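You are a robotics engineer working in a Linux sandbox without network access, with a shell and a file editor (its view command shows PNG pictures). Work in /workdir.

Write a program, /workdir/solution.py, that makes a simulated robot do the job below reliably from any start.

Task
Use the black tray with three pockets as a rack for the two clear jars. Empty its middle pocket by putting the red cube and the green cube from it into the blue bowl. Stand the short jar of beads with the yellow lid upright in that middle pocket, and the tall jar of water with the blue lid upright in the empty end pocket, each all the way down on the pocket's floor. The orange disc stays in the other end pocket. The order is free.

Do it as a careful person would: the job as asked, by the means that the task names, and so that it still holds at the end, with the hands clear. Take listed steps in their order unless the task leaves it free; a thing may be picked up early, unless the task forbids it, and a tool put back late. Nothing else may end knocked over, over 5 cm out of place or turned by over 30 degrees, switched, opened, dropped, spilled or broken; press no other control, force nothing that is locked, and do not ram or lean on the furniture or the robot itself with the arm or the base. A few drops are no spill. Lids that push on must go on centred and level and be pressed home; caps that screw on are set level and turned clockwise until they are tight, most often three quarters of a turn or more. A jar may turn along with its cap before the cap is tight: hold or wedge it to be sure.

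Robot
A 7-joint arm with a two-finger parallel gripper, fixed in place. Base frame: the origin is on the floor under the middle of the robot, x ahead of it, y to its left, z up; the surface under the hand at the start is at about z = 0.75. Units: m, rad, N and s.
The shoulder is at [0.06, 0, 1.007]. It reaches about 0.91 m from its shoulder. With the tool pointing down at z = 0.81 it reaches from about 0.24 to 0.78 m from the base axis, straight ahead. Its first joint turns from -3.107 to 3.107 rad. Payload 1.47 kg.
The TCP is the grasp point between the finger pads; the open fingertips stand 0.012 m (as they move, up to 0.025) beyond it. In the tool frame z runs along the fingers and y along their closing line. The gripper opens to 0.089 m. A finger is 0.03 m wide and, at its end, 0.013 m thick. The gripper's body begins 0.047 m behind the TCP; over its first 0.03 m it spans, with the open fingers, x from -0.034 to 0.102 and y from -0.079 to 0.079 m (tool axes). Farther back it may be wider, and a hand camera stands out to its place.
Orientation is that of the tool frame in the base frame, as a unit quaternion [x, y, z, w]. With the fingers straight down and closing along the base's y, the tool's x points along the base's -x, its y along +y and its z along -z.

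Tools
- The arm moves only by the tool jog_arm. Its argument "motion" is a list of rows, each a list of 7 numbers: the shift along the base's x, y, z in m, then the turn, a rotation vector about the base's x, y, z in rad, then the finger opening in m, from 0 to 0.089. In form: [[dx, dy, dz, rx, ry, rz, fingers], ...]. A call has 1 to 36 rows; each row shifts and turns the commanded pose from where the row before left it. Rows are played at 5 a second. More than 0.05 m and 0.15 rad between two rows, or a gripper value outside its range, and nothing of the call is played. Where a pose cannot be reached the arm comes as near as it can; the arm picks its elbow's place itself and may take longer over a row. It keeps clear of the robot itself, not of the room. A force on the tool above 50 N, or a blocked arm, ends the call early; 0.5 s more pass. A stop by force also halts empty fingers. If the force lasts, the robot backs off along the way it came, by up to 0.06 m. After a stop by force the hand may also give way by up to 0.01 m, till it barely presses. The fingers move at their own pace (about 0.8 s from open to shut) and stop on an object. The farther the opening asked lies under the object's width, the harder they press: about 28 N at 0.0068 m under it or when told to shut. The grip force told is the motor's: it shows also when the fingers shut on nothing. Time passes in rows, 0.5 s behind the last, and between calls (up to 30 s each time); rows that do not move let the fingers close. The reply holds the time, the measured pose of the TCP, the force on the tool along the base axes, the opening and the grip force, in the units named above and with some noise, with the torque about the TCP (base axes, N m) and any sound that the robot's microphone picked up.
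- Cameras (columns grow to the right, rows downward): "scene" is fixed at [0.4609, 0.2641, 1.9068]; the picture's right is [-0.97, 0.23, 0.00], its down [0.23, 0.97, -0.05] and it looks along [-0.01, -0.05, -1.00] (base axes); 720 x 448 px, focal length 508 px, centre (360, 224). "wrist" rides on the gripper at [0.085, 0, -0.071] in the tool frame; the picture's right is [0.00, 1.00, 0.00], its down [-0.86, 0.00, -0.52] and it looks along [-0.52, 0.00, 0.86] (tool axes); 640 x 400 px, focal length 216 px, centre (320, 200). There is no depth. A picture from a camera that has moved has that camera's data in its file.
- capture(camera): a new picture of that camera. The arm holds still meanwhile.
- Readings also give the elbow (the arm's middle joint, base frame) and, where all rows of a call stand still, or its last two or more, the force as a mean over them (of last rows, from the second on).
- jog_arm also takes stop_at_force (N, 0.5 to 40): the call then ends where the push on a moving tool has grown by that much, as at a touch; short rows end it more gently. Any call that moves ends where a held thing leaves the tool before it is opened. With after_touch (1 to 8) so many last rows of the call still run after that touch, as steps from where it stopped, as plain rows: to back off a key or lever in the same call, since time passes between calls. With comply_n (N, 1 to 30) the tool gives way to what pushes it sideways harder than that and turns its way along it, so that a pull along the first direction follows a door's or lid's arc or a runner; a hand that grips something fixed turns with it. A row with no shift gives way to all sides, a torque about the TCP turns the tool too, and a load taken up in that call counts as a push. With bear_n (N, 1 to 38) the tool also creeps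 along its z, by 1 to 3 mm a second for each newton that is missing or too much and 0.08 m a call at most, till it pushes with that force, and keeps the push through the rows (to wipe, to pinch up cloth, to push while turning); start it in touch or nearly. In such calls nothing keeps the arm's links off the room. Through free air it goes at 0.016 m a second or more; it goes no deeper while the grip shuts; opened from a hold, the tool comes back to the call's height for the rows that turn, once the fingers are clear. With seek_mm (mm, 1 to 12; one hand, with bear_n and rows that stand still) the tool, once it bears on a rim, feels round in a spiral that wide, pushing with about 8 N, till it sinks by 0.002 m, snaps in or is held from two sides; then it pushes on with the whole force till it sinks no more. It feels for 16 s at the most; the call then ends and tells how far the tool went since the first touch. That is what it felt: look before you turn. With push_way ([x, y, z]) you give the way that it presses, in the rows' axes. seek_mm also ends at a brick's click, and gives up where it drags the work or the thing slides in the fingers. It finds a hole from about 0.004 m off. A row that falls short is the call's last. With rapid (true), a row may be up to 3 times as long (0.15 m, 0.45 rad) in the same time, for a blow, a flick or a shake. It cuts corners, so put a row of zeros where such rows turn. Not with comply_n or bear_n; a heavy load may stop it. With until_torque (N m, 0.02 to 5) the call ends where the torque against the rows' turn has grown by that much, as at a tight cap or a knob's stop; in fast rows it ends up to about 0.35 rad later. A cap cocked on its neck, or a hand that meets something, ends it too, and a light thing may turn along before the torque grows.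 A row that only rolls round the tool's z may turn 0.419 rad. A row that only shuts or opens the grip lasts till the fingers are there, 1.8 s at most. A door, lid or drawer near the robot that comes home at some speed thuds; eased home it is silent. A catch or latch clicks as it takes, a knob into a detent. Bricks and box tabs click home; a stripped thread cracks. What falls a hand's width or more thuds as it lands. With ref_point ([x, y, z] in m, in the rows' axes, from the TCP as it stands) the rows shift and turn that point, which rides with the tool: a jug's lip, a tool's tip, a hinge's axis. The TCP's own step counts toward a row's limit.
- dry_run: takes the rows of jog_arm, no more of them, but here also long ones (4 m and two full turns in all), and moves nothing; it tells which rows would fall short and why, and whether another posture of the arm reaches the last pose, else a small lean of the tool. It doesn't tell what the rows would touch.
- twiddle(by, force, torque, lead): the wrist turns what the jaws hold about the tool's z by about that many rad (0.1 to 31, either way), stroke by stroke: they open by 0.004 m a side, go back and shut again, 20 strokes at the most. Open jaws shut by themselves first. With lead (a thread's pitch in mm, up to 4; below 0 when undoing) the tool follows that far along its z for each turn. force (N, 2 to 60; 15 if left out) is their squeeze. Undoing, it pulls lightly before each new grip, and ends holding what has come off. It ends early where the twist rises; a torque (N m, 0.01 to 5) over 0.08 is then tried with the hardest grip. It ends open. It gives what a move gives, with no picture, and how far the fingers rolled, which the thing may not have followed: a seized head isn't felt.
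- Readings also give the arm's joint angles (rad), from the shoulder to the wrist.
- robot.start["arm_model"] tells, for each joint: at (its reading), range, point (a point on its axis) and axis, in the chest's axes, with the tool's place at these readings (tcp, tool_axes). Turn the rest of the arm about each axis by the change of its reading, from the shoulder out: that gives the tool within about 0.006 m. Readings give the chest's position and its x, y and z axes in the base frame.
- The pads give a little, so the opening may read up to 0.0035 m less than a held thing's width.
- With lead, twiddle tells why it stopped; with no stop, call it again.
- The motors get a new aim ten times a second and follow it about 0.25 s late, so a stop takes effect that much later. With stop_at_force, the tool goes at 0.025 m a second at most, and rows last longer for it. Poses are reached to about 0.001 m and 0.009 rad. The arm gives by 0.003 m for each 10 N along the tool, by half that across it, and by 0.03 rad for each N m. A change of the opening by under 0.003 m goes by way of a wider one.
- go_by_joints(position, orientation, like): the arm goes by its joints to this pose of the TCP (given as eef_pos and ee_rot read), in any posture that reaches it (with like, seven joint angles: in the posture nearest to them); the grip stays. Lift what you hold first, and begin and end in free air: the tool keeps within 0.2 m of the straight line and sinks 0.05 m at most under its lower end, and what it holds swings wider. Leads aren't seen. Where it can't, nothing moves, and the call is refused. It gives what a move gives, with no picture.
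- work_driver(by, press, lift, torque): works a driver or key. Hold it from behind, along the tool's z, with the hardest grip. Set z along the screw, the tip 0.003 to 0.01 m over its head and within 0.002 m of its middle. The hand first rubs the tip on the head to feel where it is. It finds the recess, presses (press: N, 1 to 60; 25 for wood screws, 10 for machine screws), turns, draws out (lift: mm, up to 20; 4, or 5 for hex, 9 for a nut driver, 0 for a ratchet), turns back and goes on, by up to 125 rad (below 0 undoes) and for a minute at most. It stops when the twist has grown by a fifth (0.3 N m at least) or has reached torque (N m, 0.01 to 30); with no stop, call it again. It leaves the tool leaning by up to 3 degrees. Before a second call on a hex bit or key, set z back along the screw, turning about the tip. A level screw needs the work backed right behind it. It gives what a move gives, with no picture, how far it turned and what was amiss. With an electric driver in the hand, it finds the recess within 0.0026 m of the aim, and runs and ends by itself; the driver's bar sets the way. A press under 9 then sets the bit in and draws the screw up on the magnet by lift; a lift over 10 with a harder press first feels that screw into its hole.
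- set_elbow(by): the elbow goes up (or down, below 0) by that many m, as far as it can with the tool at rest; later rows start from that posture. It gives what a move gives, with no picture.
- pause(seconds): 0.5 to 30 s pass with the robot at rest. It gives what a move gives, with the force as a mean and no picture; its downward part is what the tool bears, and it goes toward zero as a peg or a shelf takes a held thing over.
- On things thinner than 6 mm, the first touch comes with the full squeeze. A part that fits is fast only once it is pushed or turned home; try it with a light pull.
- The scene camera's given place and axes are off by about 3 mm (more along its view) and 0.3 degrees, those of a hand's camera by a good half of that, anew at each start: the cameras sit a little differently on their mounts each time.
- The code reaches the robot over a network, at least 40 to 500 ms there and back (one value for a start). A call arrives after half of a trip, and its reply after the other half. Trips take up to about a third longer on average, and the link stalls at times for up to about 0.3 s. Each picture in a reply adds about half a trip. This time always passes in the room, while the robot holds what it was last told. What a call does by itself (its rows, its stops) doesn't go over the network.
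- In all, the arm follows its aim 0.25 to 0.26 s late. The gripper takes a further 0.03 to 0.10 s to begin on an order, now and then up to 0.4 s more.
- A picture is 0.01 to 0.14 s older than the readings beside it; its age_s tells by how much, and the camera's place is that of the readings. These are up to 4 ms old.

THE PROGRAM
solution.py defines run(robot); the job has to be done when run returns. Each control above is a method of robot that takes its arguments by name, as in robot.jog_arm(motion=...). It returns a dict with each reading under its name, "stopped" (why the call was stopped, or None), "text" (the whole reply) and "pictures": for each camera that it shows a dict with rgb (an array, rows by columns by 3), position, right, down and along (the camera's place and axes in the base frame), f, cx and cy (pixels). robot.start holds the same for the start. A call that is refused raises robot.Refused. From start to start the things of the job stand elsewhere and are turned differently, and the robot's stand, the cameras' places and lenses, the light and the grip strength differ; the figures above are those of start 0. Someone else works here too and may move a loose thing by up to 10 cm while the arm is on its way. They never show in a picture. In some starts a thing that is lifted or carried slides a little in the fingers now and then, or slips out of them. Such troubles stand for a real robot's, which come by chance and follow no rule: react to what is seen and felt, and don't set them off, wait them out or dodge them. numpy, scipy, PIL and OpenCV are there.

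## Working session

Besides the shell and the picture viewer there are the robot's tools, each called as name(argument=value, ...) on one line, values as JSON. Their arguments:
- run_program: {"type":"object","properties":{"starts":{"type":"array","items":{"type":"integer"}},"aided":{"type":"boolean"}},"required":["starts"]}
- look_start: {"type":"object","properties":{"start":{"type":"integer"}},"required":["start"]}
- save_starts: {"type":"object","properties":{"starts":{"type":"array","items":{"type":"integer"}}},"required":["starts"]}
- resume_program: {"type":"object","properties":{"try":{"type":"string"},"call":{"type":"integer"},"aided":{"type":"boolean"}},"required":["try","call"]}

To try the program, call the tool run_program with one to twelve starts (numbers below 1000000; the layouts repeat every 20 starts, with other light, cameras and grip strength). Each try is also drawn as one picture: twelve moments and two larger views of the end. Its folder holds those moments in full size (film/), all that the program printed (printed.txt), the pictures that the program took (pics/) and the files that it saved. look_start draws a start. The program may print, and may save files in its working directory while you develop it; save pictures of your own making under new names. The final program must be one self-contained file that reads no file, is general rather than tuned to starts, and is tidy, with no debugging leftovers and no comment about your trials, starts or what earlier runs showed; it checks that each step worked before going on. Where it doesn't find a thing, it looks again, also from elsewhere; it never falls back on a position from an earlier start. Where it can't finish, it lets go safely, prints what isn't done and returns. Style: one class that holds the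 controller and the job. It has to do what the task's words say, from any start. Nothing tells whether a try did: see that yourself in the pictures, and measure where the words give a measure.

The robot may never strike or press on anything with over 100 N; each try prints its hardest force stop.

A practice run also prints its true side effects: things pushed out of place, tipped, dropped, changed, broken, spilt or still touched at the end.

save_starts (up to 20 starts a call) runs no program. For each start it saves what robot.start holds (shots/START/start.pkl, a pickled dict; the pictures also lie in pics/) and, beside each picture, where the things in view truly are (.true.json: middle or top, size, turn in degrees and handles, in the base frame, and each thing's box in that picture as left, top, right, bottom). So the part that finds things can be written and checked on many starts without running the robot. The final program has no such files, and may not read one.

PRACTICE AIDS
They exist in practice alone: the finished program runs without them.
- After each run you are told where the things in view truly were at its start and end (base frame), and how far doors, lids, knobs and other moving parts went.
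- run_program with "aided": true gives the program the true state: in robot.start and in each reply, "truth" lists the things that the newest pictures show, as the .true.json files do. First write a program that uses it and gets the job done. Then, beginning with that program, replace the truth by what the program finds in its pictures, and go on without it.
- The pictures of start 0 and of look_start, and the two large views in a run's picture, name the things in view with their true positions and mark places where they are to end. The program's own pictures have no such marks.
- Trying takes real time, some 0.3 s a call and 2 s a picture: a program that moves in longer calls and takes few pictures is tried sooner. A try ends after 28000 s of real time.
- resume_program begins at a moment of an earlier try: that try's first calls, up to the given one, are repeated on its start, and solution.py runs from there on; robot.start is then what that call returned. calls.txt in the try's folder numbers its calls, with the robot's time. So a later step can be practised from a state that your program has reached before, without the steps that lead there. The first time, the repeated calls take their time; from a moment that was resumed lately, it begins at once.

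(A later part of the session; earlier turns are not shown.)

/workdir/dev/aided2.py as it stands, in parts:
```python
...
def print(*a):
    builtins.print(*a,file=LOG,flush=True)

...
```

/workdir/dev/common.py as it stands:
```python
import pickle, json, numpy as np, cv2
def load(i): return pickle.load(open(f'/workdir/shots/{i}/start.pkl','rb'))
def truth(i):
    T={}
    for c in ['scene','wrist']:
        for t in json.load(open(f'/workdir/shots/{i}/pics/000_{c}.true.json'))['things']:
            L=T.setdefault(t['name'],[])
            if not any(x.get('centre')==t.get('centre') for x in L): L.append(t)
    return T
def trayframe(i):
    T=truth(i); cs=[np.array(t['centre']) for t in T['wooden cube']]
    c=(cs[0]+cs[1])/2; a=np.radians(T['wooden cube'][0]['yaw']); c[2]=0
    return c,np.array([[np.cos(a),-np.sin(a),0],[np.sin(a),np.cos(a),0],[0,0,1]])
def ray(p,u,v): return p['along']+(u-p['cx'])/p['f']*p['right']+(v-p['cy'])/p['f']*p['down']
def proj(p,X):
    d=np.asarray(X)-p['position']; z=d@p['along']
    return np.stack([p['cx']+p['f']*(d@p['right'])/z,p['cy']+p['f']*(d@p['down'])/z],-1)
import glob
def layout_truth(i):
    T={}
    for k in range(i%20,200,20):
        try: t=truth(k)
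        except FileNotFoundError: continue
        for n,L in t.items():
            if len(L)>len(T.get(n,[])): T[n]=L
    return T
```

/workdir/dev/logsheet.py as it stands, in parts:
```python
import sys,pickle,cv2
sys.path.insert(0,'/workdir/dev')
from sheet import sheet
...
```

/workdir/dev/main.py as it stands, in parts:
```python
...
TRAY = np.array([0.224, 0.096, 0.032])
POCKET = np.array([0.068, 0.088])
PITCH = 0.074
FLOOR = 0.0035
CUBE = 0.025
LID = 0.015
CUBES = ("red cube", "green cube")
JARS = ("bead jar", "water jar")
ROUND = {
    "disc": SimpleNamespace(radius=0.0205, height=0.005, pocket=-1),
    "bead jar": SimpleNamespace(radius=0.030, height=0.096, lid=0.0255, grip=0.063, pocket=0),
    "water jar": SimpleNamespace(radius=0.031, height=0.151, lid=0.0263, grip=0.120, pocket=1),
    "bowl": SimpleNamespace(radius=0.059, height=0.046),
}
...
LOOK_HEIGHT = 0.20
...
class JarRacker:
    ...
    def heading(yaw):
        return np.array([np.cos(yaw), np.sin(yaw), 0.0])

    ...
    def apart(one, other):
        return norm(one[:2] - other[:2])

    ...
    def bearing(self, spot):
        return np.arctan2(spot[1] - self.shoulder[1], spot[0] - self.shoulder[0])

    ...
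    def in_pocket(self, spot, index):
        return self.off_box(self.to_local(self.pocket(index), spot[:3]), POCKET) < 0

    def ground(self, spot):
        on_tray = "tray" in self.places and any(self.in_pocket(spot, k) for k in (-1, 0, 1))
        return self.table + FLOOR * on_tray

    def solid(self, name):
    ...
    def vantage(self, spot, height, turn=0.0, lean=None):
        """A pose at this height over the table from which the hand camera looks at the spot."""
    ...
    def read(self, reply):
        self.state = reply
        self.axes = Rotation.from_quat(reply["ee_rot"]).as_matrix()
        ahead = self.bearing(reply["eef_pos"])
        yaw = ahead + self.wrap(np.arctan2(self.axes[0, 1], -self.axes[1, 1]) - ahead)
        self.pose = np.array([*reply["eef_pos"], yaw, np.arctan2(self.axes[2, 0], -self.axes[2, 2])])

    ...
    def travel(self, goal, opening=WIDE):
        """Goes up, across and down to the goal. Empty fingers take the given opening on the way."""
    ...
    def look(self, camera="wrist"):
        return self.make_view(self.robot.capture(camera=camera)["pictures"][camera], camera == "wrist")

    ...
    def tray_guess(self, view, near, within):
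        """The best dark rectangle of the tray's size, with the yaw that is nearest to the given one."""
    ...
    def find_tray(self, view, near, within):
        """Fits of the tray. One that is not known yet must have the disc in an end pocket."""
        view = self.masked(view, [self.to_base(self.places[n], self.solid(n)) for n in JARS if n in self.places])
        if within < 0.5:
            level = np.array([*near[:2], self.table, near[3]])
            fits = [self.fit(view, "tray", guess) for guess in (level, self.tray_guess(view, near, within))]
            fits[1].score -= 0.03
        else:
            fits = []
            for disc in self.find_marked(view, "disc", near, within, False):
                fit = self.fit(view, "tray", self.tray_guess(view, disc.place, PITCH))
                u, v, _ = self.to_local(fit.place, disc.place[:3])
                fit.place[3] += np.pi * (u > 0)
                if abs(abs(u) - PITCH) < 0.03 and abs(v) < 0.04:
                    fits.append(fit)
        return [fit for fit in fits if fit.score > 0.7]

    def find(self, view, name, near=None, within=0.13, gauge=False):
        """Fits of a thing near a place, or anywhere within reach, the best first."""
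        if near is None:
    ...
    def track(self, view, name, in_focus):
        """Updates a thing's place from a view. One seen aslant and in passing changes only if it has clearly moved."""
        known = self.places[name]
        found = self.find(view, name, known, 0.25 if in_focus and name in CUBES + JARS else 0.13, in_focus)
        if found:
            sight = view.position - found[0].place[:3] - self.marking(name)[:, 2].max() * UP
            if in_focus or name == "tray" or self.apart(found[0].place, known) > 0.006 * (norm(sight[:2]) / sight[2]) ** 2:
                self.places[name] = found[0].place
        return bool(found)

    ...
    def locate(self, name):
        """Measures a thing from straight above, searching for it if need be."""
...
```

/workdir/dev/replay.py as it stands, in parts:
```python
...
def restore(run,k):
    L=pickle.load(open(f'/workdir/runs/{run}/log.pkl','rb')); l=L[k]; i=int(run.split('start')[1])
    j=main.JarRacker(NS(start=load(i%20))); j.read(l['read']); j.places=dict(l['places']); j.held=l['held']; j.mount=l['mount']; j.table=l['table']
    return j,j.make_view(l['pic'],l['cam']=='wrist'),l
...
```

```bash
cd /workdir && sed -n 660,1000p dev/main.py; cat dev/wrap.py dev/mk.sh dev/sum.py
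```

```text
        """Places anywhere within reach where these views clearly show the thing, the likeliest first."""
        fits = [fit for view in views for fit in self.find(view, name) if fit.score > 0.77]
        return [fit.place for fit in sorted(fits, key=lambda fit: -fit.score)]

    def guesses(self, name):
        """Where a thing may be: where it was last, then what both cameras show from several high poses."""
        if name in self.places:
            yield self.places[name]
        ahead = self.bearing(self.places.get("tray", self.pose))
        for turn in (0, 0.6, -0.6, 1.1, -1.1):
            self.travel(self.vantage(self.shoulder * (1, 1, 0) + 0.5 * self.heading(ahead + turn) + self.table * UP, SEARCH_HEIGHT))
            yield from self.candidates([self.look(), self.look("scene")], name)[:2]

    def locate(self, name):
        """Measures a thing from straight above, searching for it if need be."""
        tried = []
        for guess in self.guesses(name):
            if sum(self.apart(guess, spot) < 0.04 for spot in tried) > 1:
                continue
            tried.append(guess)
            self.places[name] = guess
            for _ in range(3):
                expected = self.places[name]
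                self.travel(self.vantage(expected, LOOK_HEIGHT + 0.03 * (name == "water jar")))
                if not self.observe(name):
                    break
                if self.apart(self.places[name], expected) < 0.04:
                    return
            del self.places[name]
        raise RuntimeError(f"the {name} was not found")

    def calibrate(self):
        """Finds the hand camera's error on its mount and the table's height, from several views of the disc."""
        disc, marking = self.places["disc"].copy(), self.marking("disc")
        sights = []
        for height, turn, lean in ((LOOK_HEIGHT, 1.3, 0.2), (LOOK_HEIGHT, 0, None), (LOOK_HEIGHT, -1.3, 0.2), (LOOK_HEIGHT - 0.02, 0, 0)):
            self.travel(self.vantage(disc, height, turn, lean))
            view = self.look()
            sights += [(view, fit) for fit in self.find(view, "disc", disc, 0.02)[:1]]
        if len(sights) < 3:
            return False
        spread = np.repeat([0.002, 0.003, 0.02, 0.01, 1.0], [3, 3, 2, 1, 1])

        def misfit(v):
            mount, offset, bloom = np.split(v * spread, (6, 9))
            points = marking + disc[:3] + offset
            return np.concatenate([self.outside(self.outline(view, points, mount), fit.pixels) - bloom
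                                   for view, fit in sights] + [0.7 * v])

        result = least_squares(misfit, np.zeros(10), loss="soft_l1", f_scale=0.7)
        if np.percentile(np.abs(result.fun[:-10]), 85) > 1.0:
            return False
        self.mount, offset, _ = np.split(result.x * spread, (6, 9))
        lift = disc[2] + offset[2] - FLOOR - self.table
        self.table += lift
        self.places = {name: place + (0, 0, lift, 0) for name, place in self.places.items()}
        return True

    # The job

    def prepare(self):
        """Finds the things and calibrates the hand camera."""
        views = [self.make_view(picture, camera == "wrist") for camera, picture in self.robot.start["pictures"].items()]
        for name in ("tray", "bowl", *JARS):
            for place in self.candidates(views, name)[:1]:
                self.places[name] = place
        for _ in range(3):
            self.locate("tray")
            self.places["disc"] = self.pocket(-1)
            self.locate("disc")
            if self.calibrate():
                break
        for name in CUBES:
            self.places[name] = self.pocket(0)
        for name in sorted(("bowl", *JARS), key=lambda n: self.bearing(self.places.get(n, self.pose))):
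            self.locate(name)

    def in_place(self, name):
        if name not in self.places:
            return False
        place = self.places[name]
        if name in CUBES:
            return "bowl" in self.places and self.apart(place, self.places["bowl"]) < 0.048
        return "tray" in self.places and self.in_pocket(place, ROUND[name].pocket) and place[2] < self.table + 0.016

    def approach(self, name, planner):
        """Hovers over a thing until a fresh look finds it where it is expected; gives the pose to go down to."""
        steady = False
        for _ in range(5):
            plan = planner(name)
            if plan.room < LEAST_ROOM:
                raise RuntimeError(f"there is no room to get at the {name}")
            self.travel(plan.pose + (HOVER - 0.005 * steady) * RISE, plan.gap)
            if steady:
                return plan.pose
            expected = self.places[name]
            if not self.observe(name):
                raise RuntimeError(f"the {name} is not where it was seen")
            steady = norm((self.places[name] - expected)[:3]) < 0.012
        raise RuntimeError(f"the {name} does not stay put")

    def straddles(self, name):
        fit = self.fit(self.look(), name, self.places[name])
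        return fit.score > 0.55 and self.apart(fit.place, self.places[name]) < 0.01

    def pick(self, name, planner):
        """Grasps a thing. A spot where the hand has missed is met at another yaw the next time."""
        pose = self.approach(name, planner)
        looked_twice = any(self.apart(miss, pose) < 0.004 for miss in self.misses)
        if self.lower(pose[2]) and self.pose[2] > pose[2] + 0.015:
            self.misses.append(pose)
            raise RuntimeError(f"the hand met something on its way to the {name}")
        if name in JARS and not looked_twice and not self.straddles(name):
            self.misses.append(pose)
            raise RuntimeError(f"the {name} is not seen between the fingers")
        self.grasp(name)

    def drag_cube(self, name):
        """Slides a cube that the fingers cannot straddle to a freer spot, by pressing lightly on its top."""
        pose = self.approach(name, self.plan_cube_press)
        steps = self.block((-0.03, 0.03), (-0.03, 0.03), (0, 0), spacing=0.002)
        room = self.room(self.places[name][:3] + np.linspace(0, 1, 16)[:, None, None] * steps, (name,))
        passable = room.min(0) > min(room[0, 0], CUBE / 2) - 0.001
        step = steps[np.where(passable, room[-1] - 0.03 * norm(steps, axis=1), -1).argmax()]
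        if not self.lower(pose[2] - 0.005, force=2):
            raise RuntimeError(f"the fingers missed the {name}")
        self.jog(np.tile([*step / 8, 0, 0, 0], (8, 1)), bear_n=2.5)
        self.rise(pose[2] + HOVER)

    def face_bowl(self):
        """Carries the cube to just short of the bowl and checks where the bowl is; gives the hand's yaw and lean."""
        for _ in range(4):
            bowl = self.places["bowl"]
            plan = self.plan_around(bowl[:3] + 0.05 * UP, 0.035, ("bowl", *CUBES))
            if plan.room < LEAST_ROOM:
                raise RuntimeError("there is no room to get at the bowl")
            yaw, lean = plan.pose[3:]
            self.travel(np.array([*(bowl[:3] + 0.1 * UP - (0.015 + 0.05 * np.sin(lean)) * self.heading(yaw)), yaw, lean]))
            if not self.observe("bowl"):
                self.locate("bowl")
            if self.apart(self.places["bowl"], bowl) < 0.015:
                return yaw, lean
        raise RuntimeError("the bowl does not stay put")

    def bowl_cube(self, name):
        """Takes a cube to the bowl and lets go just over its bottom, beside any cube in it."""
        if self.plan_cube_grasp(name).room < LEAST_ROOM:
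            return self.drag_cube(name)
        self.pick(name, self.plan_cube_grasp)
        self.rise(self.table + 0.1)
        yaw, lean = self.face_bowl()
        bowl = self.places["bowl"]
        others = [self.places[n] - bowl for n in CUBES if self.in_place(n)]
        side = self.heading(np.arctan2(-others[0][1], -others[0][0]) if others else yaw)
        spot = bowl[:3] + 0.014 * side - self.orient(yaw, lean) @ self.held.points.mean(0)
        self.travel(np.array([*spot[:2], self.table + 0.097, yaw, lean]))
        z = self.table + 0.04 + 0.018 * np.sin(lean)
        if self.lower(z, force=3) and self.pose[2] > z + 0.032:
            raise RuntimeError("the hand met something over the bowl")
        self.release(0.0045)

    def rack_jar(self, name):
        """Stands a jar on its pocket's floor; it lets go only after a touch at the floor's level."""
        if any(self.in_pocket(place, ROUND[name].pocket) for n, place in self.places.items() if n not in (name, "tray")):
            raise RuntimeError(f"the pocket for the {name} is not empty")
        self.pick(name, self.plan_jar_grasp)
        self.rise(self.pose[2] + HOVER)
        for _ in range(3):
            self.travel(self.plan_seat(name) + HOVER * RISE)
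            tray = self.places["tray"]
            if self.state["finger_gap"] < self.held.gap - 0.004:
                raise RuntimeError(f"the {name} has slid down to its lid")
            if not self.observe("tray"):
                raise RuntimeError("the tray is not where it was seen")
            if self.apart(self.places["tray"], tray) > 0.01:
                continue
            seat = self.plan_seat(name)
            self.move(seat + (HOVER - 0.003) * RISE)
            if self.lower(seat[2] + TRAY[2] + 0.004):
                continue
            self.move(seat + (TRAY[2] + 0.001) * RISE)
            if self.lower(seat[2] - 0.008, force=5) and self.pose[2] < seat[2] + 0.018:
                return self.release(0.005)
        raise RuntimeError(f"the {name} did not go down into its pocket")

    def attempt(self, name):
        """One try to bring a thing to its place, and to see that it is there."""
        try:
            if name in JARS:
                self.locate("tray")
            self.locate(name)
            if not self.in_place(name):
                (self.rack_jar if name in JARS else self.bowl_cube)(name)
                self.locate(name)
            if self.in_place(name):
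                self.done.add(name)
        except RuntimeError as trouble:
            self.recover(trouble)

    def recover(self, trouble):
        """Empties the hand after a failed step."""
        print(f"Trouble: {trouble}.")
        for let_go in (self.put_back, self.set_down):
            if self.held:
                with suppress(RuntimeError, self.robot.Refused):
                    let_go()

    def inspect(self):
        """Looks over the finished work and strikes off whatever no longer holds."""
        for name in ("bowl", "bead jar"):
            self.locate(name)
        self.done = {name for name in self.done if self.in_place(name)}

    def run(self):
        try:
            self.prepare()
            for _ in range(2):
                for group in (CUBES, JARS[:1], JARS[1:]):
                    for name in group * TRIES:
                        if name not in self.done:
                            self.attempt(name)
                self.inspect()
                if len(self.done) == len(CUBES + JARS):
                    break
        except (RuntimeError, self.robot.Refused) as trouble:
            self.recover(trouble)
        with suppress(RuntimeError, self.robot.Refused):
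            self.rise(self.table + SEARCH_HEIGHT)
        for name in CUBES + JARS:
            if name not in self.done:
                print(f"Not done: the {name} is not in {'the bowl' if name in CUBES else 'its pocket'}.")
        if len(self.done) == len(CUBES + JARS):
            print("Done: both cubes are in the bowl and both jars stand in their pockets.")


def run(robot):
    JarRacker(robot).run()


# ---- dev wrapper ----
import pickle, traceback, time
class Proxy:
    def __init__(s, robot):
        s.r = robot; s.start = robot.start; s.Refused = robot.Refused; s.log = []; s.T = {}; s.f = open('log.txt', 'w'); s.n = 0; s.last = robot.start; s.job = None; s.ev = []
        s.note(robot.start)
    def say(s, *a): print(*a, file=s.f, flush=True)
    def note(s, rep):
        N = {}
        for t in rep.get('truth', []): N.setdefault(t['name'], []).append(t)
        for n, L in N.items():
            if n in s.T and n in ('sample bowl', 'bead jar', 'water jar', 'black sorting tray', 'disc piece', 'wooden cube') and 'centre' in L[0]:
                for t in L:
                    d = min((np.array(t['centre']) - u['centre'] for u in s.T[n]), key=norm)
                    if norm(d) > 0.004 and len(s.T[n]) >= len(L):
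                        s.say('  MOVED', n, d.round(3), 'to', t['centre'], 'tilt', t.get('tilt'), 'tcp', np.round(s.last['eef_pos'], 3), 'held', s.job.held.name if s.job and s.job.held else None)
            if len(L) >= len(s.T.get(n, [])): s.T[n] = L
        return N
    def jog_arm(s, **k):
        r = s.r.jog_arm(**k); s.n += 1; s.last = r
        extra = [(e, r[e]) for e in r if e not in ('stopped','text','time_s','eef_pos','ee_rot','contact_force','moment','finger_gap','grip_force','joint angles','elbow',"joints allow a turn about the tool's z of",'chest position','chest axes','truth','pictures','mean force') and not e.startswith('stopped')]
        who = '<'.join(f.name for f in traceback.extract_stack()[-3:-6:-1])
        s.say(s.n, who, len(k['motion']), 't', r['time_s'], r['eef_pos'], 'j', np.round(r['joint angles'], 1).tolist(), 'F', r['contact_force'], 'g', r['finger_gap'], (r['stopped'] or '')[:60], extra or '')
        return r
    def capture(s, camera):
        r = s.r.capture(camera=camera); s.n += 1; N = s.note(r); j = s.job
        who = '<'.join(f.name for f in traceback.extract_stack()[-3:-6:-1])
        s.log.append(dict(tag=f'{s.n} {who}', cam=camera, pic=r['pictures'][camera], truth=r.get('truth'), T=dict(s.T), places=dict(j.places), held=j.held, mount=j.mount, table=j.table, pose=j.pose.copy(),
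                          read={k: v for k, v in s.last.items() if k not in ('pictures', 'truth', 'text')}))
        s.say(s.n, 'PIC', len(s.log) - 1, camera, who)
        if j.held and j.held.name in N:
            t = N[j.held.name][0]; s.say('  held', ((np.array(t['centre']) - j.pose[:3]) * 1000).round(1), 'tilt', t['tilt'])
        return r
TRUE = {'tray': 'black sorting tray', 'bowl': 'sample bowl', 'disc': 'disc piece', 'red cube': 'wooden cube', 'green cube': 'wooden cube', 'bead jar': 'bead jar', 'water jar': 'water jar'}
class Traced(JarRacker):
    def track(s, view, name, focus):
        old = s.places[name]; ok = super().track(view, name, focus); P = s.robot; p = s.places[name]
        e = min((p[:2] - t['centre'][:2] for t in P.T.get(TRUE[name], [])), key=norm, default=None)
        if ok and p is not old: P.say('   see' + '!' * focus, name, p.round(4), round(float(s.sc), 2), '' if e is None else f'err {(e * 1000).round(1)}')
        elif focus: P.say('   miss!', name)
        return ok
    def find(s, *a, **k):
        F = super().find(*a, **k); s.sc = F[0].score if F else 0; return F
    def roomiest(s, *a, **k):
        b = super().roomiest(*a, **k); s.robot.say('   plan', {k: np.round(v, 4).tolist() for k, v in vars(b).items()}); return b
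    def calibrate(s):
        ok = super().calibrate(); s.robot.say('   calib', ok, (s.mount * 1000).round(1), round(s.table, 4)); return ok
    def recover(s, t):
        s.robot.say('TROUBLE', t); super().recover(t)
    def attempt(s, name):
        s.robot.say('ATTEMPT', name); super().attempt(name)
def run(robot):
    P = Proxy(robot); j = P.job = Traced(P)
    try: j.run()
    except Exception: traceback.print_exc(); P.say(traceback.format_exc())
    finally:
        P.say('END', j.done, time.process_time()); pickle.dump(P.log, open('log.pkl', 'wb'))
#!/bin/sh
cd /workdir && cat dev/main.py dev/wrap.py > solution.py && python3 -c "import ast;ast.parse(open('solution.py').read())" && rm -rf __pycache__
import sys,glob,re,numpy as np
for d in sorted(glob.glob(f'/workdir/runs/{sys.argv[1]}_*')):
    try: L=open(d+'/log.txt').read().splitlines()
    except FileNotFoundError: continue
    print('==',d.split('/')[-1],[l.strip() for l in L if l.startswith('   calib')],L[-1][-6:])
    for k,l in enumerate(L):
        e=re.search(r'err \[(.*)\]',l); show=False
        if e and 'calib' in ' '.join(x[:9] for x in L[:k]) and '!' in l:
            v=np.abs(np.array(e.group(1).split(),float)).max(); show=v>(6 if 'bowl' in l or 'cube' in l else 4)
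        if 'TROUBLE' in l or 'miss!' in l or 'heard' in l or 'out of reach' in l or 'guesses' in l and 'PIC' in l: show=True
        if 'MOVED' in l and 'held None' in l and not ('release' in ' '.join(L[max(0,k-8):k])): show=True
        if 'MOVED' in l and 'held None' not in l and not (l.split('held ')[1].split()[-1] in l.split('[')[0]) : show=True
        if 'MOVED' in l and re.search('bowl|tray|disc',l.split('[')[0]): show=True
        h=re.search(r'held \[(.*)\] tilt (\d+)',l)
        if h:
            v=np.array(h.group(1).split(),float); show=int(h.group(2))>2 or min(abs(v[2]+17),abs(v[2]+46.5))>4.5 or np.abs(v[:2]).max()>4.5
        if show: print('  ',k,l[:170])
```

```bash
cd /workdir && python3 - <<'EOF'
import re
s=open('dev/main.py').read()
def rep(a,b,n=1):
    global s
    assert s.count(a)==n,(a,s.count(a))
    s=s.replace(a,b)
rep('''        sights = []
        for height, turn, lean in ((LOOK_HEIGHT, 1.3, 0.2), (LOOK_HEIGHT, 0, None), (LOOK_HEIGHT, -1.3, 0.2), (LOOK_HEIGHT - 0.02, 0, 0)):
            self.travel(self.vantage(disc, height, turn, lean))
            view = self.look()
            sights += [(view, fit) for fit in self.find(view, "disc", disc, 0.02)[:1]]
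        if len(sights) < 3:
''','''        aside = 0.12 * self.heading(self.bearing(disc) + np.pi / 2)
        sights = []
        for pose in (self.vantage(disc, LOOK_HEIGHT, 1.4, 0.2), self.vantage(disc[:3] + aside, LOOK_HEIGHT),
                     self.vantage(disc[:3] - aside, LOOK_HEIGHT), self.vantage(disc, LOOK_HEIGHT, -1.4, 0.2),
                     self.vantage(disc, LOOK_HEIGHT - 0.02, 0, 0)):
            self.travel(pose)
            view = self.look()
            sights += [(view, fit) for fit in self.find(view, "disc", disc, 0.02)[:1]]
        if len(sights) < 4:
''')
rep('''            fits = [self.fit(view, "tray", guess) for guess in (level, self.tray_guess(view, near, within))]
''','''            fits = [self.fit(view, "tray", guess, 0.003) for guess in (level, self.tray_guess(view, near, within))]
''')
rep('''                fit = self.fit(view, "tray", self.tray_guess(view, disc.place, PITCH))
''','''                fit = self.fit(view, "tray", self.tray_guess(view, disc.place, PITCH), 0.003)
''')
rep('''                    fits.append(fit)
        return [fit for fit in fits if fit.score > 0.7]
''','''                    fits.append(fit)
        for fit in fits:
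            fit.place[2] = self.table
        return [fit for fit in fits if fit.score > 0.7]
''')
rep('POCKET = np.array([0.068, 0.088])','POCKET = np.array([0.070, 0.089])')
rep('> 0.006 * (norm(sight[:2]) / sight[2]) ** 2:','> 0.02 * norm(sight[:2]) / sight[2]:')
rep('''        on_tray = "tray" in self.places and any(self.in_pocket(spot, k) for k in (-1, 0, 1))
        return self.table + FLOOR * on_tray
''','''        if "tray" in self.places and any(self.in_pocket(spot, k) for k in (-1, 0, 1)):
            return self.table + FLOOR
        return self.table + BOWL_FLOOR * self.in_bowl(spot)
''')
rep('''    def ground(self, spot):
''','''    def in_bowl(self, spot):
        return "bowl" in self.places and self.apart(spot, self.places["bowl"]) < ROUND["bowl"].radius - 0.007

    def ground(self, spot):
''')
rep('FLOOR = 0.0035\n','FLOOR = 0.0035\nBOWL_FLOOR = 0.008\n')
rep('''            return "bowl" in self.places and self.apart(place, self.places["bowl"]) < 0.048
''','''            return self.in_bowl(place)
''')
rep('for name in ("bowl", "bead jar"):','for name in ("bead jar", "bowl"):')
open('dev/main.py','w').write(s)
EOF
cat dev/replay.py; cat dev/u1.py; ls runs | tail -20
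```

```text
from common import *
import main
from types import SimpleNamespace as NS
def restore(run,k):
    L=pickle.load(open(f'/workdir/runs/{run}/log.pkl','rb')); l=L[k]; i=int(run.split('start')[1])
    j=main.JarRacker(NS(start=load(i%20))); j.read(l['read']); j.places=dict(l['places']); j.held=l['held']; j.mount=l['mount']; j.table=l['table']
    return j,j.make_view(l['pic'],l['cam']=='wrist'),l
def draw(j,v,l,name,fit):
    im=l['pic']['rgb'][...,::-1].copy(); im[v.free==0,1]=np.minimum(im[v.free==0,1].astype(int)+40,255)
    im=cv2.resize(im,None,fx=2,fy=2,interpolation=cv2.INTER_CUBIC)
    cv2.polylines(im,[(j.outline(v,j.to_base(fit.place,j.marking(name)))*2+.5).astype(np.int32)],True,(255,0,255),1)
    for p in getattr(fit,'pixels',[]): cv2.circle(im,tuple((p*2+.5).astype(int)),2,(0,255,255),-1)
    return im
from common import *
import sys, time, importlib, main
from types import SimpleNamespace as NS
np.set_printoptions(precision=0,suppress=True,linewidth=170)
TR={'tray':'black sorting tray','bowl':'sample bowl','bead jar':'bead jar','water jar':'water jar'}
for i in range(int(sys.argv[1]),int(sys.argv[2])):
    s=load(i); j=main.JarRacker(NS(start=s)); T=layout_truth(i); out=[]; t0=time.time(); bad=False
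    for cam in ('scene','wrist'):
        v=j.make_view(s['pictures'][cam],cam=='wrist')
        for n in TR:
            F=j.find(v,n)
            if F:
                tr=trayframe(i)[0] if n=='tray' else np.array(T[TR[n]][0]['centre'])
                e=np.linalg.norm(F[0].place[:2]-tr[:2])*1000
                out.append(f"{cam[0]}:{n[:4]} {e:.0f}/{F[0].score:.2f}"+('***' if e>25 else '')+(f'+{len(F)-1}' if len(F)>1 else ''))
            elif cam=='scene': out.append(f's:{n[:4]} --')
    if any('*' in o or '--' in o for o in out): print(i,' '.join(out),round(time.time()-t0,1))
003_start0
004_start1
004_start2
004_start4
005_start10
005_start12
005_start17
005_start3
005_start5
005_start6
005_start8
005_start9
008_start4
008_start9
009_start12
009_start15
009_start17
009_start2
009_start8
009_start9
```

```bash
cd /workdir && python3 - <<'EOF'
s=open('dev/main.py').read()
def rep(a,b,n=1):
    global s
    assert s.count(a)==n,(a,s.count(a))
    s=s.replace(a,b)
rep('''            if name in JARS:
                self.locate("tray")
            self.locate(name)
''','''            if name in JARS:
                self.locate("tray")
            elif "bowl" not in self.places:
                self.locate("bowl")
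            self.locate(name)
''')
open('dev/main.py','w').write(s)
EOF
cd dev && cat > /tmp/t.py <<'EOF'
import sys; sys.path.insert(0,'/workdir/dev')
from replay import *
import glob
for run in ['009_start17','009_start8','009_start15','009_start2','009_start12','009_start9']:
    L=pickle.load(open(f'/workdir/runs/{run}/log.pkl','rb'))
    out=[]
    for k,l in enumerate(L):
        if 'rack_jar' in l['tag'] and 'observe' in l['tag'] and l['held']:
            j,v,l=restore(run,k); F=j.find(v,'tray',j.places['tray'])
            t=l['T']['black sorting tray'][0]['centre']
            out.append(f"{k}:{F[0].score:.2f} {((F[0].place[:2]-t[:2])*1000).round(1)}" if F else f'{k}:miss')
    print(run,out)
EOF
python3 /tmp/t.py; python3 u1.py 0 20
```

```text
009_start17 ['21:1.00 [-0.7 -1.1]', '26:1.00 [-0.8 -1.1]', '31:1.00 [-0.8 -1.1]', '36:1.00 [-0.7 -1.2]', '41:1.00 [-0.6 -1.3]', '46:1.00 [-0.5 -1.1]', '51:1.00 [-0.3 -0.6]', '52:1.00 [-0.6  0.2]', '60:1.00 [ 1.7 -0.1]']
009_start8 ['21:1.00 [0.3 0.3]', '27:1.00 [-0.1  0.3]']
009_start15 ['24:1.00 [-0.6  0.5]', '30:1.00 [-1.1  0.5]']
009_start2 ['21:1.00 [0.9 0.1]', '27:1.00 [0.4 1.1]']
009_start12 ['21:1.00 [-0.2 -0.1]', '27:1.00 [-0.5  0.4]']
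009_start9 ['21:1.00 [0.3 0.2]', '27:1.00 [ 0.1 -0. ]']
5 s:tray 4/0.99 s:bowl 2/0.92 s:bead 3/0.96 s:wate 4/0.97 w:tray 2/1.00 w:bowl 1/0.82 w:bead 2/0.98 w:wate 899/0.60*** 1.8
9 s:tray 6/1.00 s:bowl 7/0.88 s:bead 8/0.97 s:wate 10/0.98 w:tray 5/1.00 w:bead 4/0.97 w:wate 340/0.81***+1 1.6
11 s:tray 10/1.00 s:bowl 11/0.87 s:bead -- s:wate 9/0.98 w:tray 3/1.00 w:bowl 3/0.91 w:wate 5/0.80 1.6
13 s:tray 1/0.96 s:bowl 1/0.91 s:bead 1/0.99 s:wate 1/0.97 w:tray 2/1.00 w:bowl 408/0.51*** w:bead 1/0.98 1.5
17 s:tray -- s:bowl 6/0.80 s:bead 10/0.97 s:wate 8/0.97 w:tray 3/1.00 w:bowl 2/0.71 1.4
18 s:tray 7/1.00 s:bowl 10/0.84 s:bead 7/0.98 s:wate 5/0.99 w:tray 26/1.00*** w:bowl 6/0.76 w:bead 2/0.79 1.4
```

```bash
cd /workdir && sh dev/mk.sh
```

```text
(no output)
```

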